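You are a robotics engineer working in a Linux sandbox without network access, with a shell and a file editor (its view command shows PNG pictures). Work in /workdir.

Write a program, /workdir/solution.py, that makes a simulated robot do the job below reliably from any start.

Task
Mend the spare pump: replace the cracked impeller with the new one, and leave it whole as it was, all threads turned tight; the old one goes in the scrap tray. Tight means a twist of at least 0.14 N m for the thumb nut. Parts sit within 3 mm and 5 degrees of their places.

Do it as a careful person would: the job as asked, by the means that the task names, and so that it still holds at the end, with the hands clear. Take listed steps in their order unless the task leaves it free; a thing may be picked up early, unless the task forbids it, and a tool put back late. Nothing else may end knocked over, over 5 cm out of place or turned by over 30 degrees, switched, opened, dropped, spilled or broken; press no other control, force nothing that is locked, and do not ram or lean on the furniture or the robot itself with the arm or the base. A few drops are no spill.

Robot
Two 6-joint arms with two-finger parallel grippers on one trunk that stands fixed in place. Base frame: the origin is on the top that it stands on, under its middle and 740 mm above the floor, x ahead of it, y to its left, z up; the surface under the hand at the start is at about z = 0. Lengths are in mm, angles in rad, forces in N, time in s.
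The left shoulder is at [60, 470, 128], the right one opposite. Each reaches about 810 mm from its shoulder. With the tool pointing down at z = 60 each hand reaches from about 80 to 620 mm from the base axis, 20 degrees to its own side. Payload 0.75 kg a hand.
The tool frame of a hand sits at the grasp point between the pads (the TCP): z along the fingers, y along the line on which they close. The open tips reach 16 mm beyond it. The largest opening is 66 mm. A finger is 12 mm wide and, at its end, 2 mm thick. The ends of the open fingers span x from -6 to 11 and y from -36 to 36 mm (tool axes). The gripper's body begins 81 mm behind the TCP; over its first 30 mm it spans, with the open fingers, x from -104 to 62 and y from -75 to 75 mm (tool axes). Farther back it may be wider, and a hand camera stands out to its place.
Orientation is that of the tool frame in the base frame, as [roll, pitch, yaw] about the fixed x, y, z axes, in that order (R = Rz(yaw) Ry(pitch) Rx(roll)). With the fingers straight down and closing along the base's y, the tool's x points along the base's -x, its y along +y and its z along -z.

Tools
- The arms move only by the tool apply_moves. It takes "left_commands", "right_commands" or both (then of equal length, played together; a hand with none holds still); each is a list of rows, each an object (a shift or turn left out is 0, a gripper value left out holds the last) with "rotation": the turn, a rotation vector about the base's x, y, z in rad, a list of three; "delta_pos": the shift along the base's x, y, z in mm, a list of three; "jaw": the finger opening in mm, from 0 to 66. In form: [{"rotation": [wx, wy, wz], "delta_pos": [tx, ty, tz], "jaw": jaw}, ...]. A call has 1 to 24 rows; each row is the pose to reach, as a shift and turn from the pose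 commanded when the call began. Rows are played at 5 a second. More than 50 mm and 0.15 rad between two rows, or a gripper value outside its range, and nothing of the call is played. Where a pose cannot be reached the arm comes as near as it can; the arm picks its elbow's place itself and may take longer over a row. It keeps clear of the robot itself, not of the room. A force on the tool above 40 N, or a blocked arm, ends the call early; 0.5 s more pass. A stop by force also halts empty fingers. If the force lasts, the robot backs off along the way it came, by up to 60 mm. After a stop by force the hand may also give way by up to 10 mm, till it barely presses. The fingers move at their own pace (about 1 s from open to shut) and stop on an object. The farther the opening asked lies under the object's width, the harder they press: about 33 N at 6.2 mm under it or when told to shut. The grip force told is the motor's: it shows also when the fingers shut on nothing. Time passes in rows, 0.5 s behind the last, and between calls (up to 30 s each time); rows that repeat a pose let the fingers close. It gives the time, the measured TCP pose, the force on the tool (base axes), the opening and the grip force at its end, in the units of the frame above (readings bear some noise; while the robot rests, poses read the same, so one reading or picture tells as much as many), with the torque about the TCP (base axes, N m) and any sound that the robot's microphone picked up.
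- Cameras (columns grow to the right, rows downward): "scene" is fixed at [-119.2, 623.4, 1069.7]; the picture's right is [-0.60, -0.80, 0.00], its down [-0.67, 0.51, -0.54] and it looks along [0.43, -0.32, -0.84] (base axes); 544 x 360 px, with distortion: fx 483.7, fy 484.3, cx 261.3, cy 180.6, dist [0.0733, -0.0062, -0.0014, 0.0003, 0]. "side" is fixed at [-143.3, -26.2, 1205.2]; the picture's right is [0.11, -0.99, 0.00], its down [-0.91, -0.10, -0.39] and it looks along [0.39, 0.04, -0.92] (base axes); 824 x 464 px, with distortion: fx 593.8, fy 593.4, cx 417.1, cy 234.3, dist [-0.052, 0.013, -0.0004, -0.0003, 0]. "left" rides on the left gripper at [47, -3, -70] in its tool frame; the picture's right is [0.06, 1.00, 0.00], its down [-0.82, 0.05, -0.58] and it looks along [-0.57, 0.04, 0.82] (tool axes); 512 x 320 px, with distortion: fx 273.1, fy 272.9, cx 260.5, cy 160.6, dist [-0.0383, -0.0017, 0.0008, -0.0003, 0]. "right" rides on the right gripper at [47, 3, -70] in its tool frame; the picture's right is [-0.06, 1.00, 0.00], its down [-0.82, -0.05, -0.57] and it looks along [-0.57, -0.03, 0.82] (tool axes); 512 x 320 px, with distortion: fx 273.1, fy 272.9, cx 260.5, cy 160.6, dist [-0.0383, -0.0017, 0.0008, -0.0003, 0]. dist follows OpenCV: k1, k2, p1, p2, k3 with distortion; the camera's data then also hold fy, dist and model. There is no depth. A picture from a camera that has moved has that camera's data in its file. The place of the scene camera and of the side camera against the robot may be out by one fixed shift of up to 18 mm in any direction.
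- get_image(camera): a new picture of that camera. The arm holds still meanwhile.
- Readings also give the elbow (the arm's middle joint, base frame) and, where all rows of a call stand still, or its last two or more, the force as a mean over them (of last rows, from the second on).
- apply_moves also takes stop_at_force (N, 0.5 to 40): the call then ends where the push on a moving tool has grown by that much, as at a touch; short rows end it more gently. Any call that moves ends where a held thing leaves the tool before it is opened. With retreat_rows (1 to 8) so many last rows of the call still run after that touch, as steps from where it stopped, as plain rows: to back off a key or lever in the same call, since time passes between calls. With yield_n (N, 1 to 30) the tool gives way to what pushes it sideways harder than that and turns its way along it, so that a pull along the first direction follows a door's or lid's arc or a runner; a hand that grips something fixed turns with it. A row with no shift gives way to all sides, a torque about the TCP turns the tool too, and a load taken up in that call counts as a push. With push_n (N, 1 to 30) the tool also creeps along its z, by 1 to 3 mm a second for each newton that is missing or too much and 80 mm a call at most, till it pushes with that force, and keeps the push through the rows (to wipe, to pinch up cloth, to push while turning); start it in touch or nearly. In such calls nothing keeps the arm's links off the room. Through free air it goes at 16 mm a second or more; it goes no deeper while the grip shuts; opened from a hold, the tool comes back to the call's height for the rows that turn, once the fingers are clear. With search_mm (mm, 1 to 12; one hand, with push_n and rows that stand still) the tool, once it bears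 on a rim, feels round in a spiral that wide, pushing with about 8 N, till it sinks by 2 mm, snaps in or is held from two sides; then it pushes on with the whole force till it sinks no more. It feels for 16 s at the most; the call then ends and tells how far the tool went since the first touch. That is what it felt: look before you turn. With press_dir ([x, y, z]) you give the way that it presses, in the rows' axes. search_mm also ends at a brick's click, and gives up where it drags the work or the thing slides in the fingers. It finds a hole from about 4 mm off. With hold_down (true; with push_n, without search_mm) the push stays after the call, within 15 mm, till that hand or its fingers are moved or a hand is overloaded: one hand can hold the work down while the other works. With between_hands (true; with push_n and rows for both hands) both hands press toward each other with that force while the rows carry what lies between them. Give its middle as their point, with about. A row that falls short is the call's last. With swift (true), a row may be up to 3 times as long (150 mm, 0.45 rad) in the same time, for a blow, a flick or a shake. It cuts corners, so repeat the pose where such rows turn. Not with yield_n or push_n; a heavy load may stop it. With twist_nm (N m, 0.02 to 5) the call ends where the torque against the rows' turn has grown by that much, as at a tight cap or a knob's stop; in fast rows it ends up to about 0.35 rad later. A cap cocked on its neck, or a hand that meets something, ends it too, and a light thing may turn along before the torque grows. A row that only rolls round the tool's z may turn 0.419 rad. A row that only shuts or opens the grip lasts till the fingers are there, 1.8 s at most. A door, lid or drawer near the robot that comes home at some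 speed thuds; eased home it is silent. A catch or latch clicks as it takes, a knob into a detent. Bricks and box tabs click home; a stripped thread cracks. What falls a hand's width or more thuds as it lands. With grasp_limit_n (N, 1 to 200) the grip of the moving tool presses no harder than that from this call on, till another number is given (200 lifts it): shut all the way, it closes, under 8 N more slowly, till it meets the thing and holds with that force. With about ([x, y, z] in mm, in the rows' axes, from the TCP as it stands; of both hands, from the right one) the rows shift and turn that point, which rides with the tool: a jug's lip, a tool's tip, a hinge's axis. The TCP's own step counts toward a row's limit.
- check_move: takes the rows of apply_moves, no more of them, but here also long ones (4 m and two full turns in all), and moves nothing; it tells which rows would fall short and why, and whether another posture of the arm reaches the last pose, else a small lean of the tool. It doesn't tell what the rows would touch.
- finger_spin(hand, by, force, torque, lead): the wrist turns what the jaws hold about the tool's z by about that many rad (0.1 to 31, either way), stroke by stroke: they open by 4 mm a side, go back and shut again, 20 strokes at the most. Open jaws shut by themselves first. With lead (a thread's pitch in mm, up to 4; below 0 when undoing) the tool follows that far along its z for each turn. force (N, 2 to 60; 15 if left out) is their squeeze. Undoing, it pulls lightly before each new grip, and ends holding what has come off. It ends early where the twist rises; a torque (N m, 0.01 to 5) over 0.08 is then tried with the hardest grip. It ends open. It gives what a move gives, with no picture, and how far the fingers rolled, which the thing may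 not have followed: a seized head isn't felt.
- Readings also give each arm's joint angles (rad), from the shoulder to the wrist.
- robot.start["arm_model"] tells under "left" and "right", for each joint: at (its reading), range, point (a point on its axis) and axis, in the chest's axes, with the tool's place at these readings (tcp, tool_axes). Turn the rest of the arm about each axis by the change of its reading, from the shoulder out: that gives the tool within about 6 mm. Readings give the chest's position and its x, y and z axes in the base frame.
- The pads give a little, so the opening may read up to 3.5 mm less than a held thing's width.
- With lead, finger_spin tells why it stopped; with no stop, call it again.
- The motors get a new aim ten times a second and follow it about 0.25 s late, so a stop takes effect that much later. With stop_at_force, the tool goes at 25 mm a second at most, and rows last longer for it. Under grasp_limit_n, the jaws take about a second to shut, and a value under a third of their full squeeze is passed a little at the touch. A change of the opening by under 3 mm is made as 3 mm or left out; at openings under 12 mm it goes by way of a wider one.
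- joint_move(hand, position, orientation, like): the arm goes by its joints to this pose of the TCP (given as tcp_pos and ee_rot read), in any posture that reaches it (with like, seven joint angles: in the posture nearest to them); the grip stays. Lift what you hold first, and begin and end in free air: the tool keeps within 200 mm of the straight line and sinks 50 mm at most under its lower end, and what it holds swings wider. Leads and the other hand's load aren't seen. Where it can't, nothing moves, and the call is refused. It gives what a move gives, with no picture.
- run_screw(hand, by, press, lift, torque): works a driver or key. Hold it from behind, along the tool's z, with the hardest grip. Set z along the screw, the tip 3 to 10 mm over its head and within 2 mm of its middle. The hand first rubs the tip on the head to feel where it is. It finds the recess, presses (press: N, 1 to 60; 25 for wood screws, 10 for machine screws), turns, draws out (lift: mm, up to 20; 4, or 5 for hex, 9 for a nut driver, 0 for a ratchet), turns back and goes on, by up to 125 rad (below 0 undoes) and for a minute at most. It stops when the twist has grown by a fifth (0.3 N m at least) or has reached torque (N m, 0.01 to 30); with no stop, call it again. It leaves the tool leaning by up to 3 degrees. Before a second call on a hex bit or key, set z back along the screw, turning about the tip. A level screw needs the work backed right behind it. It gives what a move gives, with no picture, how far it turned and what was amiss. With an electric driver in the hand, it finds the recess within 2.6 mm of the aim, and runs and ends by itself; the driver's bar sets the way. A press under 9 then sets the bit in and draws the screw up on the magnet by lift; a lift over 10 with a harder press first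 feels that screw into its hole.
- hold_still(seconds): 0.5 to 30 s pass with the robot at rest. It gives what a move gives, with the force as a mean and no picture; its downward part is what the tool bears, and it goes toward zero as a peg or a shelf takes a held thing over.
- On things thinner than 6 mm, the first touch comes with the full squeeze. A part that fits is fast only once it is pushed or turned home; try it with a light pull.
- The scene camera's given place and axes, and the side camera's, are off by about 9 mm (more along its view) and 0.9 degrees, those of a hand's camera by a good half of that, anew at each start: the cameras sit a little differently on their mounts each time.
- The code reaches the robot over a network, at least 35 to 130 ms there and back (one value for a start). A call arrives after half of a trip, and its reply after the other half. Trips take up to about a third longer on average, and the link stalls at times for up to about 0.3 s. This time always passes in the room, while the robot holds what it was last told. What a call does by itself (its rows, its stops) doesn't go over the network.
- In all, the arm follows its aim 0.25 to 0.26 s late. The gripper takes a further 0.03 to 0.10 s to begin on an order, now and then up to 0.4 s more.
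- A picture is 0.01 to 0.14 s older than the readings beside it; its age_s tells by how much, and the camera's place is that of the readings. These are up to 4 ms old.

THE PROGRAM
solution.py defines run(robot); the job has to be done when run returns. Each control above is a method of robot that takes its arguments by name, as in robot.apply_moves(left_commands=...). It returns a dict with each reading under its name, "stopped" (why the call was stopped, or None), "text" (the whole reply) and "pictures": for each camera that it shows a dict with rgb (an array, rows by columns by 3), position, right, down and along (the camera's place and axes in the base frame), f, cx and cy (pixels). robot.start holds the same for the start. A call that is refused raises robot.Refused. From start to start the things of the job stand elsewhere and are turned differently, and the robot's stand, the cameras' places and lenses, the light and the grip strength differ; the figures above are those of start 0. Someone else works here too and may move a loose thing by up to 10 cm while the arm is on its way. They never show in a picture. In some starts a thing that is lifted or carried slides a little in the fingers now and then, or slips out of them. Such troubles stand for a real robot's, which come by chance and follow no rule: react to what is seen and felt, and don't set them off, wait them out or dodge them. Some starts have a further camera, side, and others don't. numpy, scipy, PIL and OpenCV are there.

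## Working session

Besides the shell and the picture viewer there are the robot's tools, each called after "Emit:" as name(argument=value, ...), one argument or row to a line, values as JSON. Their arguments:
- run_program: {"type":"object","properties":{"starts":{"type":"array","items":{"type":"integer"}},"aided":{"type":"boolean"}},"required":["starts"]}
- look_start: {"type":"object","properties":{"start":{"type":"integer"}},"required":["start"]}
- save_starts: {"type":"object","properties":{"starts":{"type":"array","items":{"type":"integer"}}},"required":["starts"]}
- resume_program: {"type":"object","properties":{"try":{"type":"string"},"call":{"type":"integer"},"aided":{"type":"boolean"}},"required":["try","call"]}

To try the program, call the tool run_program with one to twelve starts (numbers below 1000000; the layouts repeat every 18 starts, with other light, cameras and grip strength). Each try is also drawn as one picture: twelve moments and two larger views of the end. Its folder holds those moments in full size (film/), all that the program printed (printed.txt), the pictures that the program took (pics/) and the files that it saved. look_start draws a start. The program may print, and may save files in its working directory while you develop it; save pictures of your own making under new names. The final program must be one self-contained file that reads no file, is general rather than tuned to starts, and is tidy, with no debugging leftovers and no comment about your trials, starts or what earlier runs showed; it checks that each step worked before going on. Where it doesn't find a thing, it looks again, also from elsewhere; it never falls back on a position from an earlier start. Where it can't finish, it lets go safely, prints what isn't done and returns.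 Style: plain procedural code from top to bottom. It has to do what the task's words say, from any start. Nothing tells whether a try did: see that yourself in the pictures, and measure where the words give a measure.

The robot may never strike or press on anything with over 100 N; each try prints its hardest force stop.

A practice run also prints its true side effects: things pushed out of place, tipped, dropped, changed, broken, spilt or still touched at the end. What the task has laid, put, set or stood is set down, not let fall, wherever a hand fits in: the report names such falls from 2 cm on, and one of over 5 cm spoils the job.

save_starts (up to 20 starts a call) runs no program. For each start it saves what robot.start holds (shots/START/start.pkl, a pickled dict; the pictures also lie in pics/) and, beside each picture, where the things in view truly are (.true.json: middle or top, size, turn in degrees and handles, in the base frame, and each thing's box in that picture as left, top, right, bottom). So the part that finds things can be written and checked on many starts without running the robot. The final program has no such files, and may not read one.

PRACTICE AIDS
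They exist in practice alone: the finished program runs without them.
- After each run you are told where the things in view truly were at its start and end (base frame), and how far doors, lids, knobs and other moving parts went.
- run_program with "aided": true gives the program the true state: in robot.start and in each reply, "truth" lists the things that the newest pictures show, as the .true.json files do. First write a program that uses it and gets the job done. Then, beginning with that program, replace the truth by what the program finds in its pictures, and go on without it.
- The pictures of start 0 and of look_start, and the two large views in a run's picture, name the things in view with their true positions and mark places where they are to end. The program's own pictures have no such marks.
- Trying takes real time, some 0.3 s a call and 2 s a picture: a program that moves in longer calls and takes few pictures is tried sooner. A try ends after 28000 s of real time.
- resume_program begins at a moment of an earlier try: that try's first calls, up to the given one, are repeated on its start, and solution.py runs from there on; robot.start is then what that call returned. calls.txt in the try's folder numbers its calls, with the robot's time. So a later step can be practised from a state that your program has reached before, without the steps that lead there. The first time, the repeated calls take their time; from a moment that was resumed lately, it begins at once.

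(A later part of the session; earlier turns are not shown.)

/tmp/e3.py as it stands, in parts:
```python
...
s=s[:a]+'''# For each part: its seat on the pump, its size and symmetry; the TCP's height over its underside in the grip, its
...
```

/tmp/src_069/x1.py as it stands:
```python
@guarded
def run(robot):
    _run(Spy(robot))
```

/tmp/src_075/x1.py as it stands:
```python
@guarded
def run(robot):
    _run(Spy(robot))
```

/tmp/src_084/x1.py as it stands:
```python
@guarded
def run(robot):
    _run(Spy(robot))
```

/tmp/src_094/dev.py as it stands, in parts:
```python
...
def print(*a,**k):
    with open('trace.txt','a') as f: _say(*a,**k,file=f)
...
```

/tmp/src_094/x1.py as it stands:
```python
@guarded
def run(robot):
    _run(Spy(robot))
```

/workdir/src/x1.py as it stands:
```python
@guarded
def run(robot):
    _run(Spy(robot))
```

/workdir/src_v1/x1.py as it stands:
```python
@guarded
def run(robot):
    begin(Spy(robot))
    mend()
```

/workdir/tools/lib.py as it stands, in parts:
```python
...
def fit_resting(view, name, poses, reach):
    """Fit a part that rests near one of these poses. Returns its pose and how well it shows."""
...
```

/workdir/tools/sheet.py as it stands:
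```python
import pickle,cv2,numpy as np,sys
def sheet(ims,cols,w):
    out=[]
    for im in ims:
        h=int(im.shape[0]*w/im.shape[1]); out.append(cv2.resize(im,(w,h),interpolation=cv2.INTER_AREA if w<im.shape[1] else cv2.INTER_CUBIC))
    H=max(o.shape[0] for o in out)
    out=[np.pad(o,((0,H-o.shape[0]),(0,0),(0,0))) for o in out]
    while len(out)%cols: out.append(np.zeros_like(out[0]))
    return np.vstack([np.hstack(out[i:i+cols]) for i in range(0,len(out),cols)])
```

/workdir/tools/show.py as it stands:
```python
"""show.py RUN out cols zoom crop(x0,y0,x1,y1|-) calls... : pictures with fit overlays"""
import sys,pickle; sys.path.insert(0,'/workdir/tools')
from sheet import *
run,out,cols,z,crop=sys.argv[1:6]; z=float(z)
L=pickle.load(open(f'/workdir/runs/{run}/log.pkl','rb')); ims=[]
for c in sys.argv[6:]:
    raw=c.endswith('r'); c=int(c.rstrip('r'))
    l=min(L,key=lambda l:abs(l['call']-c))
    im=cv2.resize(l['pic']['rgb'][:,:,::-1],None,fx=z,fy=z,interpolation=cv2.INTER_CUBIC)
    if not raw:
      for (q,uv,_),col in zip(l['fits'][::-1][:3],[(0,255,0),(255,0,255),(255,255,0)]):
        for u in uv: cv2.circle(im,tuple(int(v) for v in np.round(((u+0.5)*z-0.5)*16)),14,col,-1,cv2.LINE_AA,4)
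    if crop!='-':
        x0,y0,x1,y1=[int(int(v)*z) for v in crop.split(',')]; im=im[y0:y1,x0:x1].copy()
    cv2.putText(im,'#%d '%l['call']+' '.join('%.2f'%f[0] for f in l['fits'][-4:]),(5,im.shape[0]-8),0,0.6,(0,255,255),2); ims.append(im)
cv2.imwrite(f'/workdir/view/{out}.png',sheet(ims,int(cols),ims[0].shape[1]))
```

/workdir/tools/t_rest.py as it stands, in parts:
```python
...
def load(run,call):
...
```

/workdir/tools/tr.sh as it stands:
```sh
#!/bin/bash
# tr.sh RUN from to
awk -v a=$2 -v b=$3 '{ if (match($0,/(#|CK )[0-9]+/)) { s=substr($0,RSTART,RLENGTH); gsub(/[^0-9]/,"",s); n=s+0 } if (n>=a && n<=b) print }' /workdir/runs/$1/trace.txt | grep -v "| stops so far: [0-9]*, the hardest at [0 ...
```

View /workdir/runs/101_start4013/film.png

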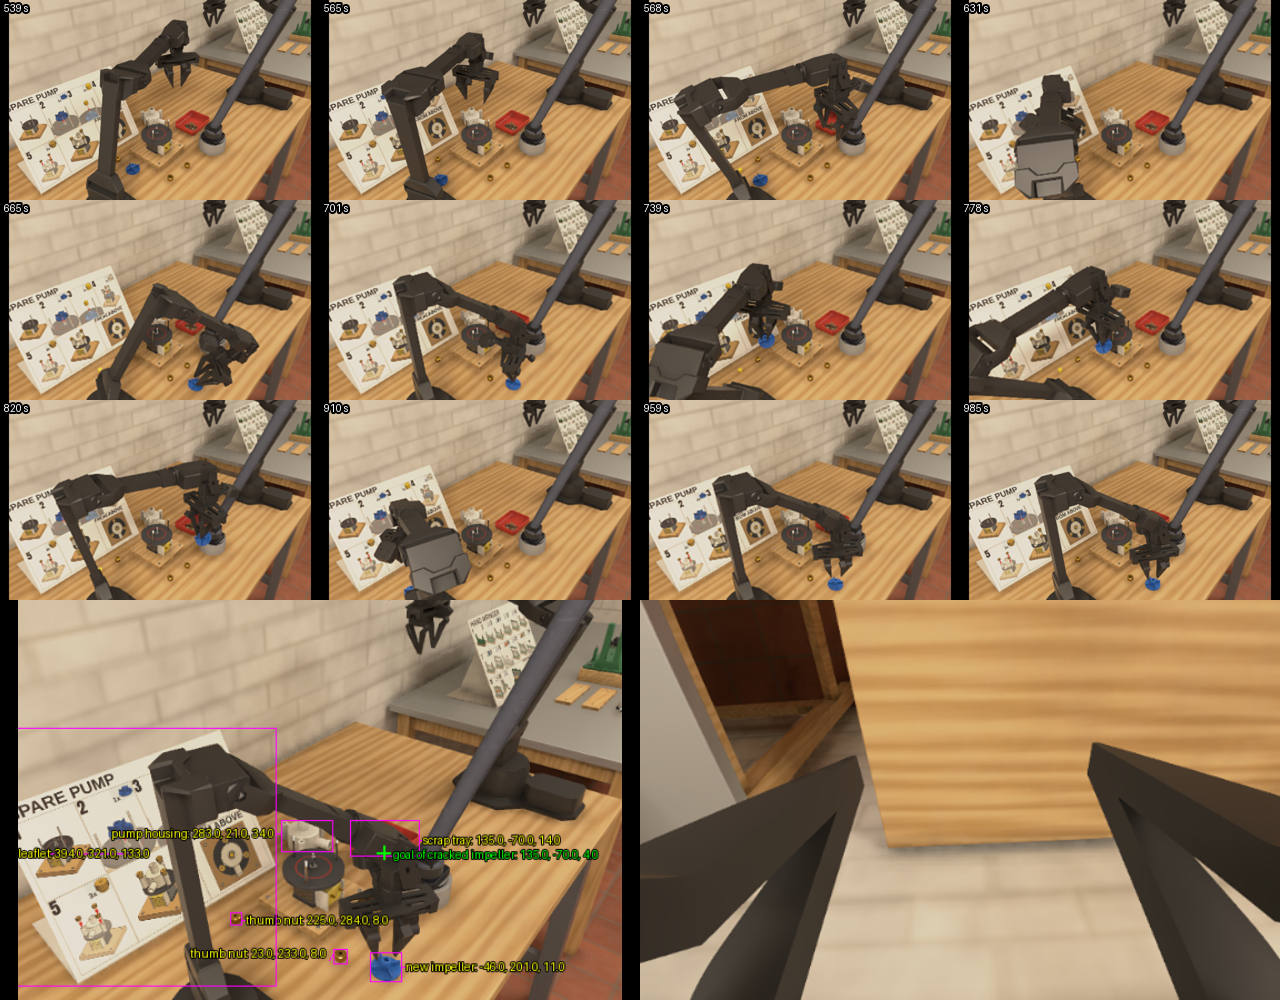

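```bash
cd /workdir && tools/tr.sh 097_start4012 455 530 200; cat tools/rep.sh; tools/rep.sh 097 | cut -c1-260
```

```text
 #458 pump fit 0.91 [-0. -0.02 -0.02] [-0.37 -0.47 0.28]
 #458 on_seat cap rise -0.09141095142399536 shares [0.91 1. 1. 1. ]
CK 458 == push_on housing 
 #463 fit_resting housing share 0.95 [333.58 40.92 0.78] moved [-0.5 -0.44 0. ] tilt 0 yaw 23.2
 #466 fit_resting housing share 0.90 [334.41 41.45 1.19] moved [0.84 0.55 0. ] tilt 0 yaw 23.2
 #470 t751 line_up() hand [182.65 37.18 92.01] lean [-0.15 0.02] yaw-8.6 F [-0.3, -0.9, 2.8] Tz 0.04 jaw 37.9 lead [ 3.4 -0. 0.1]
 #473 t755 lower_to(64.19,) 1.0 hand [182.81 37.66 62.31] lean [-0.08 0.13] yaw-8.7 F [0.0, -0.6, 1.5] Tz -0.01 jaw 37.9 lead [ 3.2 -0.5 1.3]
 #474 t756 grasp() 1.0 hand [182.81 37.66 60.86] lean [-0.02 0.03] yaw-8.7 F [1.8, -2.7, 5.4] Tz -0.02 jaw 22.6 lead [ 3.2 -0.5 2.8]
 #481 fit_grip housing share 0.53 [-2.73 0.06 61.16] tilt [ 3.68 -0.03] yaw 148.6
 #481 FAILED the housing does not show upright between the fingers <- run see_through close_up push_on insert
CK 481 == let_go housing
CK 482 == park housing
 #488 t776 feel_down(0.0,) 1.5 hand [185.54 39.45 62.72] lean [-3.6 0.21] yaw-5.4 F [0.2, -0.5, 9.1] Tz 0.0 jaw 22.5 lead [ 2.5 -0.8 -1.1]
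 #492 fit_resting housing share 0.51 [335.08 43.55 0.41] moved [-1.21 -0.01 0. ] tilt 0 yaw 25.4
CK 492 == push_on housing 
 #496 fit_resting housing share 0.93 [333.85 43.86 0.05] moved [-2.49 0.24 0. ] tilt 0 yaw 32.5
 #500 fit_resting housing share 0.70 [335.3 43.11 0.71] moved [ 1.5 -0.66 0. ] tilt 0 yaw 32.6
 #503 t794 line_up() hand [183.27 38.84 89.41] lean [-0.02 0.04] yaw1.1 F [0.8, -1.7, 1.9] Tz 0.04 jaw 37.9 lead [ 3.4 -0. 0.1]
 #506 t798 lower_to(63.71,) 1.0 hand [183.13 39.44 62.83] lean [ 0.12 -0.07] yaw0.9 F [0.9, -0.3, 1.7] Tz 0.03 jaw 37.9 lead [ 3.5 -0.6 -1.7]
 #507 t800 grasp() 1.0 hand [183.12 39.45 61.53] lean [ 0.09 -0.02] yaw0.9 F [-1.9, 2.5, 3.8] Tz 0.0 jaw 22.6 lead [ 3.5 -0.6 -0.4]
 #514 fit_grip housing share 0.84 [-0.81 0.05 60.11] tilt [ 0.57 -0.07] yaw 144.7
 #521 t821 line_up(63, 0.4) hand [ -0.2 0.53 200.26] lean [-0.3 0.4] yaw-34.5 F [0.2, -1.9, 1.4] Tz -0.01 jaw 22.5 lead [ 2.8 -0.2 -0. ]
 #522 fit_grip housing share 0.83 [-0.84 0.06 60.09] tilt [ 0.61 -0.09] yaw 144.6
 #523 t823 line_up(63, 0.4) hand [ -0.05 0.34 200.28] lean [-0.8 0.24] yaw-34.3 F [0.2, -2.1, 0.6] Tz 0.02 jaw 22.5 lead [ 2.8 -0.3 -0. ]
#!/bin/bash
cd /workdir; date
for d in runs/$1_*; do echo "$d: $(grep -E '^(Done|Not done|Stopped|Could not|Traceback)' $d/trace.txt | sed 's/^Done.*/Done/' | cut -c1-120 | tr '\n' ' ') | slips $(grep -c SLIP $d/trace.txt) failed $(grep -c FAILED $d/trace.txt) | $(grep -o 'heard: [a-z, ]*' $d/trace.txt | cut -c8- | tr '\n' ' ')"; done
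python3 tools/sum.py $1 | sed 's/search#[0-9]*\[[^]]*\] /s /g; s/T[0-9]*\[[-0-9,]*,\([-0-9]*\)\]/T\1/g' | cut -c1-300
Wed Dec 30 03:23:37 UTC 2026
runs/097_start1006: Done  | slips 0 failed 0 | pop snap 
runs/097_start1007: Done  | slips 0 failed 0 | pop snap 
runs/097_start2018: Done  | slips 0 failed 0 | pop snap  
runs/097_start2019: Done  | slips 0 failed 0 | pop snap 
runs/097_start3020: Done  | slips 0 failed 0 | pop snap 
runs/097_start3021: Done  | slips 0 failed 0 | pop snap 
runs/097_start4012: Done  | slips 1 failed 1 | thud  pop snap 
runs/097_start4013: Stopped: the arm met something on its way. Not done: put the new impeller on; put the cap on; put the housing on; turn the first nut tight; turn the second nut tig  | slips 0 failed 3 | pop 
runs/097_start5014: Done  | slips 0 failed 0 | pop snap  
runs/097_start5015: Done  | slips 0 failed 0 | pop snap 
runs/097_start6016: Done  | slips 0 failed 0 | pop snap 
runs/097_start6017: Done  | slips 0 failed 0 | pop snap 
097_start1006 r0.2 r-0.2 r0.2 s T28 r0.8 s T7 T28 r-0.5 T20 T28 r-0.4 DONE
097_start1007 s r0.0 r-0.3 r0.2 s T25 r0.8 s T30 r0.8 s T20 r0.4 DONE
097_start2018 s r0.2 s r-0.1 r0.1 s T28 r0.6 s T26 r0.2 T24 r0.4 DONE
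097_start2019 s r0.2 r-0.2 r0.1 WIDE T28 r-0.2 T25 r0.1 T22 r0.0 DONE
097_start3020 r0.1 r-0.4 r0.1 T24 r0.5 s T25 r0.1 s T4 T29 r0.2 DONE
097_start3021 s r0.4 r-0.2 r0.2 s T25 r0.3 s T25 r0.2 s T26 r0.4 DONE
097_start4012 #163 apply_moves | heard: thud / stopped in row 1 (left hand let_go163 SLIP second nut at [133.02 47.08 177.13] rel [-18.88 45.75] after let_go163 rNONE#167 WIDE r0.1 r-0.1 #481 FAILED the housing does not show upright between the fingers <- run 
097_start4013 WIDE MISS#356 #368 FAILED the arm met something on its way <- see_through push_on fetch travel go let_go368 MISS#384 #396 FAILED the arm met something on its way <- see_through push_on fetch travel go let_go396 MISS#413 #424 FAILED the arm met so
097_start5014 s r0.2 s r-0.2 r0.1 T24 r0.2 s T25 r0.3 T24 r1.1 DONE
097_start5015 FORCE #349 push_on at 41 N r0.3 r-0.0 r0.1 s T29 r0.4 s T27 r0.4 s T25 r0.4 DONE
097_start6016 r0.4 r-0.0 r0.1 s T6 T22 r-0.1 s T5 T26 r0.5 T29 r0.9 DONE
097_start6017 s r0.2 r-0.1 r0.0 T22 r0.4 s T24 r0.2 s T26 r0.5 DONE
```

```bash
cd /workdir && ./build.sh src/x1.py && rm -rf /tmp/src_102 && cp -r src /tmp/src_102
```

```text
(no output)
```

Emit:
run_program(
  starts=[7000,7001,7007,7009,7014,7015,7017,7025,7027,7032,7045,7050],
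)

```text
start 7000: the program ran to its end; ended at 1564 s after 1013 calls; force stops 0; side effects: none; picture: runs/102_start7000/film.png
truly, at the start (base frame, mm): new impeller middle [122.0, 274.0, 11.0], turned -85.0 degrees; pump housing middle [145.0, 0.0, 117.0], turned -90.0 degrees; thumb nut middle [198.0, 0.0, 132.0], turned -90.0 degrees; thumb nut middle [130.0, 44.0, 132.0], turned -90.0 degrees; thumb nut middle [130.0, -44.0, 132.0], turned -90.0 degrees; scrap top [135.0, -220.0, 4.0], turned -90.0 degrees; leaflet middle [433.0, 344.0, 133.0], turned -98.0 degrees; scrap tray middle [135.0, -220.0, 14.0], turned -90.0 degrees
truly, at the end (base frame, mm): new impeller middle [150.0, 0.0, 96.0], turned -90.0 degrees; pump housing middle [146.0, -1.0, 117.0], turned -90.0 degrees; thumb nut middle [198.0, 0.0, 132.0], turned -114.0 degrees; thumb nut middle [130.0, 44.0, 132.0], turned 87.0 degrees; thumb nut middle [130.0, -44.0, 132.0], turned 88.0 degrees; cracked impeller middle [126.0, -211.0, 15.0], turned -70.0 degrees; scrap top [135.0, -221.0, 4.0], turned -90.0 degrees; leaflet middle [433.0, 344.0, 133.0], turned -98.0 degrees; scrap tray middle [135.0, -221.0, 14.0], turned -90.0 degrees

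start 7001: the program ran to its end; ended at 1382 s after 871 calls; force stops 0; side effects: none; picture: runs/102_start7001/film.png
truly, at the start (base frame, mm): new impeller middle [153.0, 279.0, 11.0], turned -108.0 degrees; pump housing middle [145.0, 150.0, 117.0], turned -90.0 degrees; shaft cap middle [150.0, 150.0, 114.0], turned -90.0 degrees; thumb nut middle [198.0, 150.0, 132.0], turned -90.0 degrees; thumb nut middle [130.0, 194.0, 132.0], turned -90.0 degrees; thumb nut middle [130.0, 106.0, 132.0], turned -90.0 degrees; scrap top [135.0, -70.0, 4.0], turned -90.0 degrees; leaflet middle [385.0, 322.0, 133.0], turned -95.0 degrees
truly, at the end (base frame, mm): new impeller middle [150.0, 150.0, 96.0], turned 180.0 degrees; pump housing middle [146.0, 150.0, 117.0], turned -90.0 degrees; shaft cap middle [150.0, 150.0, 114.0], turned -94.0 degrees; thumb nut middle [198.0, 150.0, 132.0], turned -145.0 degrees; thumb nut middle [130.0, 194.0, 132.0], turned -32.0 degrees; thumb nut middle [130.0, 106.0, 132.0], turned -158.0 degrees; cracked impeller middle [128.0, -52.0, 15.0], turned -69.0 degrees; scrap top [135.0, -70.0, 4.0], turned -90.0 degrees; leaflet middle [385.0, 322.0, 133.0], turned -95.0 degrees

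start 7007: the program ran to its end; ended at 1423 s after 935 calls; force stops 0; side effects: none; picture: runs/102_start7007/film.png
truly, at the start (base frame, mm): new impeller middle [82.0, 283.0, 11.0], turned -67.0 degrees; pump housing middle [145.0, 150.0, 117.0], turned -90.0 degrees; thumb nut middle [198.0, 150.0, 132.0], turned -90.0 degrees; thumb nut middle [130.0, 194.0, 132.0], turned -90.0 degrees; thumb nut middle [130.0, 106.0, 132.0], turned -90.0 degrees; scrap top [289.0, 147.0, 4.0], turned -80.0 degrees; leaflet middle [392.0, 472.0, 133.0], turned -71.0 degrees; scrap tray middle [289.0, 147.0, 14.0], turned -80.0 degrees
truly, at the end (base frame, mm): new impeller middle [150.0, 150.0, 96.0], turned -90.0 degrees; pump housing middle [145.0, 151.0, 117.0], turned -90.0 degrees; thumb nut middle [198.0, 150.0, 132.0], turned -75.0 degrees; thumb nut middle [130.0, 194.0, 132.0], turned -162.0 degrees; thumb nut middle [130.0, 106.0, 132.0], turned 121.0 degrees; cracked impeller middle [278.0, 158.0, 15.0], turned -69.0 degrees; scrap top [289.0, 147.0, 4.0], turned -80.0 degrees; leaflet middle [392.0, 472.0, 133.0], turned -71.0 degrees; scrap tray middle [289.0, 147.0, 14.0], turned -80.0 degrees

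start 7009: the program ran to its end; ended at 1275 s after 838 calls; force stops 0; side effects: none; picture: runs/102_start7009/film.png
truly, at the start (base frame, mm): new impeller middle [65.0, 297.0, 11.0], turned -132.0 degrees; pump housing middle [245.0, 150.0, 117.0], turned -90.0 degrees; thumb nut middle [298.0, 150.0, 132.0], turned -90.0 degrees; thumb nut middle [230.0, 194.0, 132.0], turned -90.0 degrees; thumb nut middle [230.0, 106.0, 132.0], turned -90.0 degrees; scrap top [235.0, -70.0, 4.0], turned -90.0 degrees; leaflet middle [502.0, 441.0, 133.0], turned -82.0 degrees
truly, at the end (base frame, mm): new impeller middle [250.0, 150.0, 96.0], turned -90.0 degrees; pump housing middle [245.0, 151.0, 117.0], turned -90.0 degrees; shaft cap middle [250.0, 150.0, 114.0], turned -116.0 degrees; thumb nut middle [298.0, 150.0, 132.0], turned -153.0 degrees; thumb nut middle [230.0, 194.0, 132.0], turned 20.0 degrees; thumb nut middle [230.0, 106.0, 132.0], turned 25.0 degrees; cracked impeller middle [227.0, -51.0, 15.0], turned -86.0 degrees; scrap top [235.0, -70.0, 4.0], turned -90.0 degrees; leaflet middle [502.0, 441.0, 133.0], turned -82.0 degrees

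start 7014: the program ran to its end; ended at 1296 s after 855 calls; force stops 0; side effects: none; picture: runs/102_start7014/film.png
truly, at the start (base frame, mm): new impeller middle [155.0, 324.0, 11.0], turned 166.0 degrees; pump housing middle [145.0, 150.0, 117.0], turned -90.0 degrees; thumb nut middle [198.0, 150.0, 132.0], turned -90.0 degrees; thumb nut middle [130.0, 194.0, 132.0], turned -90.0 degrees; thumb nut middle [130.0, 106.0, 132.0], turned -90.0 degrees; scrap top [135.0, -70.0, 4.0], turned -90.0 degrees; leaflet middle [418.0, 410.0, 133.0], turned -81.0 degrees
truly, at the end (base frame, mm): new impeller middle [150.0, 150.0, 96.0], turned 180.0 degrees; pump housing middle [145.0, 150.0, 117.0], turned -89.0 degrees; shaft cap middle [150.0, 150.0, 114.0], turned -95.0 degrees; thumb nut middle [198.0, 150.0, 132.0], turned -144.0 degrees; thumb nut middle [130.0, 194.0, 132.0], turned 120.0 degrees; thumb nut middle [130.0, 106.0, 132.0], turned 113.0 degrees; cracked impeller middle [131.0, -50.0, 15.0], turned -94.0 degrees; scrap top [135.0, -70.0, 4.0], turned -90.0 degrees; leaflet middle [418.0, 410.0, 133.0], turned -81.0 degrees

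start 7015: the program ran to its end; ended at 1495 s after 1022 calls; force stops 0; side effects: none; picture: runs/102_start7015/film.png
truly, at the start (base frame, mm): new impeller middle [10.0, 244.0, 11.0], turned 152.0 degrees; pump housing middle [145.0, 150.0, 117.0], turned -90.0 degrees; thumb nut middle [198.0, 150.0, 132.0], turned -90.0 degrees; thumb nut middle [130.0, 194.0, 132.0], turned -90.0 degrees; thumb nut middle [130.0, 106.0, 132.0], turned -90.0 degrees; scrap top [135.0, -70.0, 4.0], turned -90.0 degrees; leaflet middle [387.0, 385.0, 133.0], turned -77.0 degrees
truly, at the end (base frame, mm): new impeller middle [150.0, 150.0, 96.0], turned -90.0 degrees; pump housing middle [145.0, 151.0, 117.0], turned -90.0 degrees; shaft cap middle [150.0, 150.0, 114.0], turned -92.0 degrees; thumb nut middle [198.0, 150.0, 132.0], turned -152.0 degrees; thumb nut middle [130.0, 194.0, 132.0], turned -3.0 degrees; thumb nut middle [130.0, 106.0, 132.0], turned 122.0 degrees; cracked impeller middle [132.0, -45.0, 15.0], turned -69.0 degrees; scrap top [135.0, -70.0, 4.0], turned -90.0 degrees; leaflet middle [387.0, 385.0, 133.0], turned -77.0 degrees

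start 7017: the program ran to its end; ended at 1411 s after 894 calls; force stops 0; side effects: none; picture: runs/102_start7017/film.png
truly, at the start (base frame, mm): new impeller middle [181.0, 302.0, 11.0], turned -145.0 degrees; pump housing middle [145.0, 150.0, 117.0], turned -90.0 degrees; thumb nut middle [198.0, 150.0, 132.0], turned -90.0 degrees; thumb nut middle [130.0, 194.0, 132.0], turned -90.0 degrees; thumb nut middle [130.0, 106.0, 132.0], turned -90.0 degrees; scrap top [135.0, -70.0, 4.0], turned -90.0 degrees; leaflet middle [417.0, 418.0, 133.0], turned -93.0 degrees
truly, at the end (base frame, mm): new impeller middle [150.0, 150.0, 96.0], turned 180.0 degrees; pump housing middle [145.0, 151.0, 117.0], turned -90.0 degrees; shaft cap middle [150.0, 150.0, 114.0], turned 37.0 degrees; thumb nut middle [198.0, 150.0, 132.0], turned -161.0 degrees; thumb nut middle [130.0, 194.0, 132.0], turned 54.0 degrees; thumb nut middle [130.0, 106.0, 132.0], turned -5.0 degrees; cracked impeller middle [128.0, -46.0, 15.0], turned -69.0 degrees; scrap top [135.0, -70.0, 4.0], turned -90.0 degrees; leaflet middle [417.0, 418.0, 133.0], turned -93.0 degrees

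start 7025: the program ran to its end; ended at 1264 s after 831 calls; force stops 0; side effects: none; picture: runs/102_start7025/film.png
truly, at the start (base frame, mm): new impeller middle [82.0, 283.0, 11.0], turned -67.0 degrees; pump housing middle [145.0, 150.0, 117.0], turned -90.0 degrees; shaft cap middle [150.0, 150.0, 114.0], turned -90.0 degrees; thumb nut middle [198.0, 150.0, 132.0], turned -90.0 degrees; thumb nut middle [130.0, 194.0, 132.0], turned -90.0 degrees; thumb nut middle [130.0, 106.0, 132.0], turned -90.0 degrees; scrap top [289.0, 147.0, 4.0], turned -80.0 degrees; leaflet middle [392.0, 472.0, 133.0], turned -71.0 degrees; scrap tray middle [289.0, 147.0, 14.0], turned -80.0 degrees
truly, at the end (base frame, mm): new impeller middle [150.0, 150.0, 96.0], turned -90.0 degrees; pump housing middle [145.0, 151.0, 117.0], turned -90.0 degrees; shaft cap middle [150.0, 150.0, 114.0], turned -93.0 degrees; thumb nut middle [198.0, 150.0, 132.0], turned -78.0 degrees; thumb nut middle [130.0, 194.0, 132.0], turned -173.0 degrees; thumb nut middle [130.0, 106.0, 132.0], turned 114.0 degrees; cracked impeller middle [279.0, 159.0, 15.0], turned -68.0 degrees; scrap top [289.0, 147.0, 4.0], turned -80.0 degrees; leaflet middle [392.0, 472.0, 133.0], turned -71.0 degrees; scrap tray middle [289.0, 147.0, 14.0], turned -80.0 degrees

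start 7027: the program ran to its end; ended at 1351 s after 856 calls; force stops 0; side effects: none; picture: runs/102_start7027/film.png
truly, at the start (base frame, mm): new impeller middle [65.0, 297.0, 11.0], turned -132.0 degrees; pump housing middle [245.0, 150.0, 117.0], turned -90.0 degrees; shaft cap middle [250.0, 150.0, 114.0], turned -90.0 degrees; thumb nut middle [298.0, 150.0, 132.0], turned -90.0 degrees; thumb nut middle [230.0, 194.0, 132.0], turned -90.0 degrees; thumb nut middle [230.0, 106.0, 132.0], turned -90.0 degrees; scrap top [235.0, -70.0, 4.0], turned -90.0 degrees; leaflet middle [502.0, 441.0, 133.0], turned -82.0 degrees
truly, at the end (base frame, mm): new impeller middle [250.0, 150.0, 96.0], turned -90.0 degrees; pump housing middle [245.0, 151.0, 117.0], turned -90.0 degrees; shaft cap middle [250.0, 150.0, 114.0], turned -117.0 degrees; thumb nut middle [298.0, 150.0, 132.0], turned -159.0 degrees; thumb nut middle [230.0, 194.0, 132.0], turned 32.0 degrees; thumb nut middle [230.0, 106.0, 132.0], turned 8.0 degrees; cracked impeller middle [227.0, -48.0, 15.0], turned -85.0 degrees; scrap top [235.0, -70.0, 4.0], turned -90.0 degrees; leaflet middle [502.0, 441.0, 133.0], turned -82.0 degrees

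start 7032: the program ran to its end; ended at 1241 s after 808 calls; force stops 0; side effects: none; picture: runs/102_start7032/film.png
truly, at the start (base frame, mm): new impeller middle [155.0, 324.0, 11.0], turned 166.0 degrees; pump housing middle [145.0, 150.0, 117.0], turned -90.0 degrees; thumb nut middle [198.0, 150.0, 132.0], turned -90.0 degrees; thumb nut middle [130.0, 194.0, 132.0], turned -90.0 degrees; thumb nut middle [130.0, 106.0, 132.0], turned -90.0 degrees; scrap top [135.0, -70.0, 4.0], turned -90.0 degrees; leaflet middle [418.0, 410.0, 133.0], turned -81.0 degrees
truly, at the end (base frame, mm): new impeller middle [150.0, 150.0, 96.0], turned -180.0 degrees; pump housing middle [146.0, 151.0, 117.0], turned -90.0 degrees; shaft cap middle [150.0, 150.0, 114.0], turned -118.0 degrees; thumb nut middle [198.0, 150.0, 132.0], turned -138.0 degrees; thumb nut middle [130.0, 194.0, 132.0], turned 20.0 degrees; thumb nut middle [130.0, 106.0, 132.0], turned -163.0 degrees; cracked impeller middle [132.0, -50.0, 15.0], turned -94.0 degrees; scrap top [135.0, -70.0, 4.0], turned -90.0 degrees; leaflet middle [418.0, 410.0, 133.0], turned -81.0 degrees

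start 7045: the program ran to its end; ended at 1224 s after 805 calls; force stops 1, the hardest at 40 N; side effects: none; picture: runs/102_start7045/film.png
truly, at the start (base frame, mm): new impeller middle [65.0, 297.0, 11.0], turned -132.0 degrees; pump housing middle [245.0, 150.0, 117.0], turned -90.0 degrees; thumb nut middle [298.0, 150.0, 132.0], turned -90.0 degrees; thumb nut middle [230.0, 194.0, 132.0], turned -90.0 degrees; thumb nut middle [230.0, 106.0, 132.0], turned -90.0 degrees; scrap top [235.0, -70.0, 4.0], turned -90.0 degrees; leaflet middle [502.0, 441.0, 133.0], turned -82.0 degrees
truly, at the end (base frame, mm): new impeller middle [250.0, 150.0, 96.0], turned -90.0 degrees; pump housing middle [245.0, 151.0, 117.0], turned -90.0 degrees; shaft cap middle [250.0, 150.0, 114.0], turned -115.0 degrees; thumb nut middle [298.0, 150.0, 132.0], turned -141.0 degrees; thumb nut middle [230.0, 194.0, 132.0], turned 20.0 degrees; thumb nut middle [230.0, 106.0, 132.0], turned -57.0 degrees; cracked impeller middle [228.0, -51.0, 15.0], turned -85.0 degrees; scrap top [235.0, -70.0, 4.0], turned -90.0 degrees; leaflet middle [502.0, 441.0, 133.0], turned -82.0 degrees

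start 7050: the program ran to its end; ended at 1301 s after 861 calls; force stops 0; side effects: none; picture: runs/102_start7050/film.png
truly, at the start (base frame, mm): new impeller middle [155.0, 324.0, 11.0], turned 166.0 degrees; pump housing middle [145.0, 150.0, 117.0], turned -90.0 degrees; thumb nut middle [198.0, 150.0, 132.0], turned -90.0 degrees; thumb nut middle [130.0, 194.0, 132.0], turned -90.0 degrees; thumb nut middle [130.0, 106.0, 132.0], turned -90.0 degrees; scrap top [135.0, -70.0, 4.0], turned -90.0 degrees; leaflet middle [418.0, 410.0, 133.0], turned -81.0 degrees
truly, at the end (base frame, mm): new impeller middle [150.0, 150.0, 96.0], turned -180.0 degrees; pump housing middle [146.0, 150.0, 117.0], turned -90.0 degrees; shaft cap middle [150.0, 150.0, 114.0], turned -39.0 degrees; thumb nut middle [198.0, 150.0, 132.0], turned 162.0 degrees; thumb nut middle [130.0, 194.0, 132.0], turned 8.0 degrees; thumb nut middle [130.0, 106.0, 132.0], turned 125.0 degrees; cracked impeller middle [130.0, -48.0, 15.0], turned -95.0 degrees; scrap top [135.0, -70.0, 4.0], turned -90.0 degrees; leaflet middle [418.0, 410.0, 133.0], turned -81.0 degrees
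```

```bash
cd /workdir && tools/rep.sh 102 | cut -c1-260; diff -rq src /tmp/src_102; grep -c put_right runs/102_*/trace.txt
```

```text
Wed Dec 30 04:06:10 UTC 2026
runs/102_start7000: Done  | slips 0 failed 0 | pop snap 
runs/102_start7001: Done  | slips 1 failed 0 | pop snap 
runs/102_start7007: Done  | slips 0 failed 0 | pop snap 
runs/102_start7009: Done  | slips 0 failed 0 | pop snap  
runs/102_start7014: Done  | slips 0 failed 0 | pop snap 
runs/102_start7015: Done  | slips 1 failed 0 | thud  pop snap 
runs/102_start7017: Done  | slips 0 failed 0 | pop snap 
runs/102_start7025: Done  | slips 0 failed 0 | pop snap 
runs/102_start7027: Done  | slips 0 failed 0 | pop snap 
runs/102_start7032: Done  | slips 0 failed 0 | pop snap 
runs/102_start7045: Done  | slips 0 failed 0 | pop snap 
runs/102_start7050: Done  | slips 0 failed 0 | pop snap 
102_start7000 r0.3 r-0.2 r0.1 put_right519 put_right551 s T24 r0.2 T1 T26 r-0.4 T22 T36 r0.1 DONE
102_start7001 s r0.1 r-0.3 let_go449 SLIP housing at [284.65 22.87 40.65] rel [ 135.28 -128.88] after let_go449 r0.1 T24 r0.6 s T27 r0.3 T25 r0.5 DONE
102_start7007 r0.2 r-0.3 r0.1 T2 T28 r0.9 s s T25 r0.5 T-1 T29 r0.1 DONE
102_start7009 s r0.2 s r-0.2 r-0.0 T32 r0.3 s T24 r0.4 T26 r0.3 DONE
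102_start7014 r0.2 r-0.2 r0.1 s T28 r0.6 s T25 r0.3 s T23 r0.3 DONE
102_start7015 #132 apply_moves | heard: thud / stopped in row 1 (left hand let_go132 SLIP second nut at [121.9 189.19 166.85] rel [-18.37 48.63] after let_go132 rNONE#136 WIDE r0.4 r-0.3 r0.0 T28 r0.2 put_right634 put_right672 put_right706 put_right738 s T24 r
102_start7017 s r0.1 r-0.2 r0.0 s s T25 r0.7 s T23 r0.7 MISS#755 WIDE s T26 r0.2 DONE
102_start7025 r0.2 r-0.3 r0.1 T26 r0.3 T24 r0.5 T24 r0.4 DONE
102_start7027 r0.2 r-0.1 r0.1 s T26 r0.4 s T25 r0.6 s T27 r0.5 DONE
102_start7032 r0.6 r-0.2 r0.2 T30 r0.4 s T27 r0.3 s T30 r0.2 DONE
102_start7045 FORCE #167 unscrew at 40 N FORCE #167 unscrew at 40 N s r0.2 r-0.2 r0.1 T28 r0.4 s T26 r0.5 T28 r1.2 DONE
102_start7050 s r0.0 r-0.1 r0.1 T24 r0.4 s T27 r0.2 T27 r0.3 DONE
runs/102_start7000/trace.txt:2
runs/102_start7001/trace.txt:0
runs/102_start7007/trace.txt:0
runs/102_start7009/trace.txt:0
runs/102_start7014/trace.txt:0
runs/102_start7015/trace.txt:4
runs/102_start7017/trace.txt:0
runs/102_start7025/trace.txt:0
runs/102_start7027/trace.txt:0
runs/102_start7032/trace.txt:0
runs/102_start7045/trace.txt:0
runs/102_start7050/trace.txt:0
```

```bash
cd /workdir && tools/tr.sh 102_start7000 512 600 170 | grep -v "roll(" ; echo; tools/tr.sh 102_start7017 742 785 170; echo; tools/tr.sh 102_start7045 155 176 220
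```

```text
 #512 fit_resting first nut share 1.04 [288.24 27.68 5.12] moved [-5.55 12.37 0. ] tilt 50 yaw -172.5
 #519 fit_resting first nut share 1.14 [289.58 27.66 5.14] moved [ 1.16 -0.18 0. ] tilt 50 yaw -170.9
CK 519 == put_right first nut 
 #519 way_to_shift [ 8.19 -2.75 0. 0. -0.63]
 #525 fit_resting first nut share 1.12 [289.78 27.57 5.15] moved [0.42 0.1 0. ] tilt 50 yaw -172.8
 #528 t830 line_up(10, 1.0) hand [132.48 31.4 44.83] lean [-0.14 0.22] yaw139.6 F [1.0, -0.7, 2.1] Tz 0.05 jaw 36.0 lead [ 3.5 -0.9 -0.1]
 #543 t851 feel_down(4.98,) -1.3 hand [-80.43 166.16 20.08] lean [0.22 0.26] yaw117.8 F [1.2, 0.0, 9.5] Tz 0.01 jaw 19.4 lead [ 1.9 -0.7 -6. ]
 #548 fit_resting first nut share 1.07 [ 71.62 161.82 5.06] moved [-1.64 3.74 0. ] tilt 50 yaw 177.3
 #551 fit_resting first nut share 1.06 [ 71.74 162.58 5.06] moved [0.03 0.7 0. ] tilt 50 yaw 178.0
CK 551 == put_right first nut 
 #551 way_to_shift [25. 0.51 0.49 -0.39 -0.39]
 #557 fit_resting first nut share 0.84 [ 69.91 167.06 5.05] moved [-1.42 4.71 0. ] tilt 50 yaw 174.7
 #559 t873 line_up(10, 1.0) hand [-91.49 186.32 43.1 ] lean [ 13.44 -23.22] yaw-60.0 F [0.1, 0.0, 1.6] Tz -0.01 jaw 36.0 lead [ 0.2 -2.8 -1.2]
 #572 t892 feel_down(0.26,) 3.7 hand [-66.54 169.17 24.93] lean [-21.38 -6.06] yaw15.9 F [0.6, 2.4, 7.7] Tz -0.12 jaw 19.4 lead [-0.2 -3.4 -2.1]
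 #579 fit_resting first nut share 1.07 [ 78.47 170.77 -0. ] moved [0.44 3.43 0. ] tilt 0 yaw 49.8
 #581 fit_resting first nut share 1.17 [ 78.68 170.84 -0. ] moved [0.21 0.07 0. ] tilt 0 yaw 44.3
 #583 fit_resting first nut share 1.16 [ 79.16 170.49 -0. ] moved [ 0.49 -0.36 0. ] tilt 0 yaw 41.6
 #585 t909 line_up() hand [-70.9 169.99 36.85] lean [-0.01 0.1 ] yaw16.6 F [-0.2, -0.2, 1.7] Tz 0.04 jaw 31.0 lead [ 2. -2.9 -1.3]
 #587 t911 lower_to(22.0,) 1.0 hand [-69.98 169.82 21.65] lean [-0.01 0.1 ] yaw16.5 F [0.1, -0.8, 3.2] Tz 0.04 jaw 31.0 lead [ 1.1 -2.7 -1.6]
 #588 t912 grasp() 1.0 hand [-69.54 169.85 21.43] lean [0.21 0.06] yaw16.5 F [0.5, 0.4, 9.1] Tz 0.02 jaw 19.4 lead [ 0.6 -2.7 -1.4]
 #594 pump fit 0.88 [-0.34 -0. -0.09] [-0.17 -2.23 1.52]
 #594 fit_grip first nut share 0.89 [ 1.58 0.13 21.56] tilt [-2.08 -0.03] yaw 155.3

 #745 fit_resting third nut share 1.06 [241.56 20.72 -0. ] moved [1.48 1.33 0. ] tilt 0 yaw 46.6
 #747 fit_resting third nut share 1.14 [241.4 20.62 -0. ] moved [-0.16 -0.1 0. ] tilt 0 yaw 44.5
 #749 fit_resting third nut share 1.09 [241.43 20.44 -0.01] moved [ 0.03 -0.19 0. ] tilt 0 yaw 37.7
 #752 t1192 line_up() hand [ 96.12 -124.68 39.16] lean [0.03 0.05] yaw-171.3 F [0.1, -0.1, 1.5] Tz 0.01 jaw 31.1 lead [ 3.5 -1.4 -0.1]
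 #754 t1194 lower_to(21.99,) 1.0 hand [ 96.98 -124.25 21.73] lean [0.03 0.05] yaw-171.2 F [0.7, -0.3, 2.2] Tz -0.01 jaw 31.1 lead [ 2.6 -1.8 0.1]
 #755 t1196 grasp() 0.0 hand [ 97.19 -123.83 18.86] lean [ 0.17 -0.02] yaw-171.3 F [0.7, -1.2, 1.6] Tz 0.01 jaw 0.0 lead [ 2.4 -2.2 3. ]
 #760 fit_resting third nut share -0.00 [240.46 23.17 0. ] moved [-0.95 2.54 0. ] tilt 0 yaw 43.9
 #762 t1206 roll(-1.81,) hand [ 98.2 -123.39 188.99] lean [ 0.27 -0.1 ] yaw-68.0 F [-0.7, 0.8, -1.8] Tz 0.03 jaw 65.9 lead [ 1.1 -1.1 13. ]
 #768 hinted_places yellow [[220.0, 16.0]]
 likely third nut [array([210.64, 12.17])]
 #773 fit_resting third nut share 1.12 [210.88 12.21 -0. ] moved [0.25 0.04 0. ] tilt 0 yaw 45.0
 #775 fit_resting third nut share 1.20 [211.02 13.07 -0. ] moved [0.14 0.86 0. ] tilt 0 yaw 42.4
 #778 t1228 roll(0.9,) hand [ 63.14 -130.17 185.92] lean [ 0.1 -0.09] yaw-122.8 F [0.6, -3.6, -0.9] Tz 0.0 jaw 31.1 lead [ 0.5 -1. 15.4]
 #782 fit_resting third nut share 1.13 [211.81 11.52 -0. ] moved [ 0.79 -1.56 0. ] tilt 0 yaw 43.5
 #784 t1236 line_up() hand [ 66.3 -133.68 37.22] lean [-0.13 0.07] yaw-123.0 F [0.9, 0.8, 1.8] Tz 0.02 jaw 31.1 lead [ 3.4 -1.6 -0.1]

 #156 t284 roll(4.06,) hand [ -5.9 138.89 185.91] lean [ 0.04 -0.53] yaw159.7 F [-0.5, -0.1, -1.8] Tz -0.01 jaw 31.0 lead [ 2.2 -2. 4.4]
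 #159 pump fit 0.91 [-0.26 0.2 0.08] [-0.31 -1.05 0.42]
 #162 t292 line_up() hand [-20.29 -43.71 159.93] lean [-0.11 0.23] yaw139.2 F [0.0, -1.0, 2.1] Tz 0.05 jaw 31.0 lead [ 2.8 -0.4 -0.4]
 #165 t295 lower_to(145.7,) 1.0 hand [-20.66 -42.95 146.12] lean [ 0.02 -0.08] yaw139.1 F [0.4, 0.2, 1.3] Tz 0.01 jaw 31.0 lead [ 3.1 -1.1 -3.1]
 #166 t296 grasp() 1.0 hand [-20.31 -43.26 145.32] lean [ 0.08 -0.06] yaw138.8 F [-0.3, -1.9, 6.6] Tz 0.0 jaw 19.4 lead [ 2.8 -0.8 -2.3]
 #167 apply_moves | stopped in row 3 (left hand): the force on the tool passed its limit at 40 N (the readings are from after the stop); the commanded pose is now the measured one
 #167 t297 roll(-5.41,) stopped in row 3 (left hand): the force on the tool passed its limit at 40 N (the readings are from after the stop); the commanded pose is now the measured one hand [-19.83 -43.39 144.81] lean [0.
 #169 t300 roll(0.06,) hand [-20.2 -43.97 147.36] lean [ 0.05 -0.14] yaw139.2 F [-1.1, 2.3, -1.9] Tz 0.01 jaw 31.3 lead [ 0.5 -1.2 2.4]
 #170 t301 grasp() 1.0 hand [-20.03 -43.89 147.36] lean [ 0.1 -0.11] yaw139.3 F [-0.5, 0.9, -0.9] Tz 0.05 jaw 19.4 lead [ 0.3 -1.3 2.4]
 #171 t305 roll(-5.4,) hand [-20.89 -44.13 148.15] lean [-1.3 0.51] yaw87.8 F [1.2, -1.4, 1.7] Tz -0.02 jaw 19.4 lead [ 1.1 -0.8 3.1]
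 #173 t310 roll(5.39,) hand [-20.97 -46.2 145.69] lean [-0.07 0.13] yaw139.3 F [0.6, -1.7, -1.7] Tz -0.04 jaw 31.3 lead [1.2 1.2 3.9]
 #174 t311 grasp() 1.0 hand [-18.19 -45.07 145.8 ] lean [0.13 0.09] yaw139.5 F [2.4, -4.4, 1.2] Tz 0.0 jaw 19.4 lead [-1.6 0.1 3.8]
 #175 t315 roll(-5.4,) hand [-21.07 -46.05 146.68] lean [-1.32 -0.12] yaw87.9 F [2.4, -5.8, 1.4] Tz -0.01 jaw 19.4 lead [1.6 2.5 3.4]
```

```bash
cd /workdir && grep -n "first nut\|^CK" runs/102_start7000/trace.txt | cut -c1-170 | head -40; python3 - <<'EOF'
import pickle,numpy as np
np.set_printoptions(precision=1,suppress=True)
import glob
f=sorted(glob.glob('/workdir/runs/102_start7000/ck_*.pkl'),key=lambda s:int(s.split('ck_')[1][:-4]))
for g in f[:16]:
    st,c=pickle.load(open(g,'rb')); print(c,{k:v[:2,3].round().tolist() for k,v in st['places'].items()})
EOF
```

```text
12:CK 20 == unscrew first nut 
41:   #69 fit_grip first nut share 0.98 [-2.23  0.05 21.79] tilt [ 0.21 -0.09] yaw 180.0
42:CK 69 == park first nut
45:   #80 fit_resting first nut share 0.21 [287.41  28.96  -0.  ] moved [-0.93  7.14  0.  ] tilt 0 yaw -31.2
46:CK 80 == unscrew second nut 
82:CK 135 == park second nut
86:CK 147 == unscrew third nut 
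119:CK 196 == park third nut
122:CK 209 == pull_off housing 
129:CK 228 == park housing
133:CK 243 == pull_off cap 
141:CK 256 == park cap
144:CK 268 == scrap old impeller 
148:CK 275 == pull_off old impeller 
164:CK 322 == push_on new impeller 
180:CK 387 == push_on cap 
198:CK 442 == push_on housing 
215:CK 507 == screw_on first nut 
216:   #512 fit_resting first nut share 1.04 [288.24  27.68   5.12] moved [-5.55 12.37  0.  ] tilt 50 yaw -172.5
218:   #519 fit_resting first nut share 1.14 [289.58  27.66   5.14] moved [ 1.16 -0.18  0.  ] tilt 50 yaw -170.9
219:CK 519 == put_right first nut 
222:   #525 fit_resting first nut share 1.12 [289.78  27.57   5.15] moved [0.42 0.1  0.  ] tilt 50 yaw -172.8
225:   #548 fit_resting first nut share 1.07 [ 71.62 161.82   5.06] moved [-1.64  3.74  0.  ] tilt 50 yaw 177.3
226:   #551 fit_resting first nut share 1.06 [ 71.74 162.58   5.06] moved [0.03 0.7  0.  ] tilt 50 yaw 178.0
227:CK 551 == put_right first nut 
230:   #557 fit_resting first nut share 0.84 [ 69.91 167.06   5.05] moved [-1.42  4.71  0.  ] tilt 50 yaw 174.7
234:   #579 fit_resting first nut share 1.07 [ 78.47 170.77  -0.  ] moved [0.44 3.43 0.  ] tilt 0 yaw 49.8
235:   #581 fit_resting first nut share 1.17 [ 78.68 170.84  -0.  ] moved [0.21 0.07 0.  ] tilt 0 yaw 44.3
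236:   #583 fit_resting first nut share 1.16 [ 79.16 170.49  -0.  ] moved [ 0.49 -0.36  0.  ] tilt 0 yaw 41.6
242:   #594 fit_grip first nut share 0.89 [ 1.58  0.13 21.56] tilt [-2.08 -0.03] yaw 155.3
245:   #602 fit_grip first nut share 0.96 [ 1.82  0.12 21.49] tilt [-3.54 -0.02] yaw 155.2
248:   #608 fit_grip first nut share 0.83 [ 1.51  0.14 21.67] tilt [-2.08 -0.06] yaw 155.4
274:CK 651 == tighten first nut 
307:   #695 on_seat first nut rise 0.18002388645525969 shares [0.83 0.99 0.99 0.99 0.4 ]
308:CK 695 == screw_on second nut 
352:CK 786 == tighten second nut 
376:CK 819 == tighten second nut 
392:CK 843 == screw_on third nut 
434:CK 938 == tighten third nut 
467:CK 980 == tighten third nut 
20 {'new impeller': [120.0, 268.0], 'housing': [12.0, 164.0]}
69 {'new impeller': [120.0, 268.0], 'housing': [12.0, 164.0]}
80 {'new impeller': [120.0, 268.0], 'housing': [12.0, 164.0], 'first nut': [288.0, 22.0]}
135 {'new impeller': [120.0, 268.0], 'housing': [12.0, 164.0], 'first nut': [288.0, 22.0]}
147 {'new impeller': [120.0, 268.0], 'housing': [12.0, 164.0], 'first nut': [288.0, 22.0], 'second nut': [155.0, 142.0]}
196 {'new impeller': [120.0, 268.0], 'housing': [12.0, 164.0], 'first nut': [288.0, 22.0], 'second nut': [155.0, 142.0]}
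209 {'new impeller': [120.0, 268.0], 'housing': [12.0, 164.0], 'first nut': [288.0, 22.0], 'second nut': [155.0, 142.0], 'third nut': [273.0, 94.0]}
228 {'new impeller': [120.0, 268.0], 'housing': [12.0, 164.0], 'first nut': [288.0, 22.0], 'second nut': [155.0, 142.0], 'third nut': [273.0, 94.0]}
243 {'new impeller': [120.0, 268.0], 'housing': [14.0, 167.0], 'first nut': [288.0, 22.0], 'second nut': [155.0, 142.0], 'third nut': [273.0, 94.0]}
256 {'new impeller': [120.0, 268.0], 'housing': [14.0, 167.0], 'first nut': [288.0, 22.0], 'second nut': [155.0, 142.0], 'third nut': [273.0, 94.0]}
268 {'new impeller': [120.0, 268.0], 'housing': [14.0, 167.0], 'first nut': [288.0, 22.0], 'second nut': [155.0, 142.0], 'third nut': [273.0, 94.0], 'cap': [213.0, 130.0]}
275 {'new impeller': [120.0, 268.0], 'housing': [14.0, 167.0], 'first nut': [288.0, 22.0], 'second nut': [155.0, 142.0], 'third nut': [273.0, 94.0], 'cap': [213.0, 130.0]}
322 {'new impeller': [120.0, 268.0], 'housing': [14.0, 167.0], 'first nut': [288.0, 22.0], 'second nut': [155.0, 142.0], 'third nut': [273.0, 94.0], 'cap': [213.0, 130.0], 'old impeller': [131.0, -209.0]}
387 {'housing': [14.0, 167.0], 'first nut': [288.0, 22.0], 'second nut': [155.0, 142.0], 'third nut': [273.0, 94.0], 'cap': [213.0, 130.0], 'old impeller': [131.0, -209.0]}
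442 {'housing': [14.0, 167.0], 'first nut': [288.0, 22.0], 'second nut': [155.0, 142.0], 'third nut': [273.0, 94.0], 'old impeller': [131.0, -209.0]}
507 {'first nut': [288.0, 22.0], 'second nut': [155.0, 142.0], 'third nut': [273.0, 94.0], 'old impeller': [131.0, -209.0]}
```

```bash
cd /workdir && tools/tr.sh 102_start7000 66 82 200; sed -n 70,82p runs/102_start7000/calls.txt | cut -c1-200; python3 tools/show.py 102_start7000 out 3 1 - 69 80 512; echo; grep -h "park" -A3 runs/09[47]_*/trace.txt runs/102_*/trace.txt | grep "fit_resting.*\(nut\|cap\)" | awk '{for(i=1;i<=NF;i++) if($i=="share") print $(i+1)}' | sort -n | head -12 | tr '\n' ' '; grep -h "park" -A3 runs/09[47]_*/trace.txt runs/102_*/trace.txt | grep -c "fit_resting.*\(nut\|cap\)"
```

```text
 #67 t141 comes_off() 1.0 hand [ 51.49 0.38 162.4 ] lean [-1.64 -2.71] yaw81.0 F [0.5, -2.8, -3.8] Tz 0.03 jaw 19.4 lead [ 1.5 -0.6 13.9]
 #69 fit_grip first nut share 0.98 [-2.23 0.05 21.79] tilt [ 0.21 -0.09] yaw 180.0
CK 69 == park first nut
 #70 t144 roll(2.23,) hand [ 53.52 1.65 204.1 ] lean [-3.47 -1.06] yaw-46.3 F [-2.0, 6.3, -3.6] Tz 0.04 jaw 19.4 lead [ 0.3 -0.8 -1.4]
 #76 t152 feel_down(-0.0,) 1.5 hand [134.56 19.64 23.32] lean [-0.5 0.06] yaw-37.3 F [-0.2, 1.6, 9.3] Tz -0.03 jaw 19.4 lead [ 0.6 -1.1 -7.5]
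 #80 fit_resting first nut share 0.21 [287.41 28.96 -0. ] moved [-0.93 7.14 0. ] tilt 0 yaw -31.2
CK 80 == unscrew second nut 
 #82 t160 roll(1.54,) hand [136.28 19.88 189.98] lean [3.23 0.87] yaw-124.9 F [2.2, -4.3, 0.4] Tz 0.02 jaw 31.3 lead [-1. 0.3 7.5]
70 144.5 s apply_moves
71 145.7 s apply_moves
72 147.6 s apply_moves
73 148.8 s apply_moves
74 150.2 s apply_moves
75 151.3 s apply_moves
76 152.3 s apply_moves
77 153.2 s apply_moves
78 154.7 s apply_moves
79 155.9 s apply_moves
80 156.0 s get_image
81 157.7 s apply_moves
82 159.5 s apply_moves

0.00 0.00 0.21 0.88 0.96 0.99 1.00 1.02 1.02 1.02 1.05 1.05 142
```

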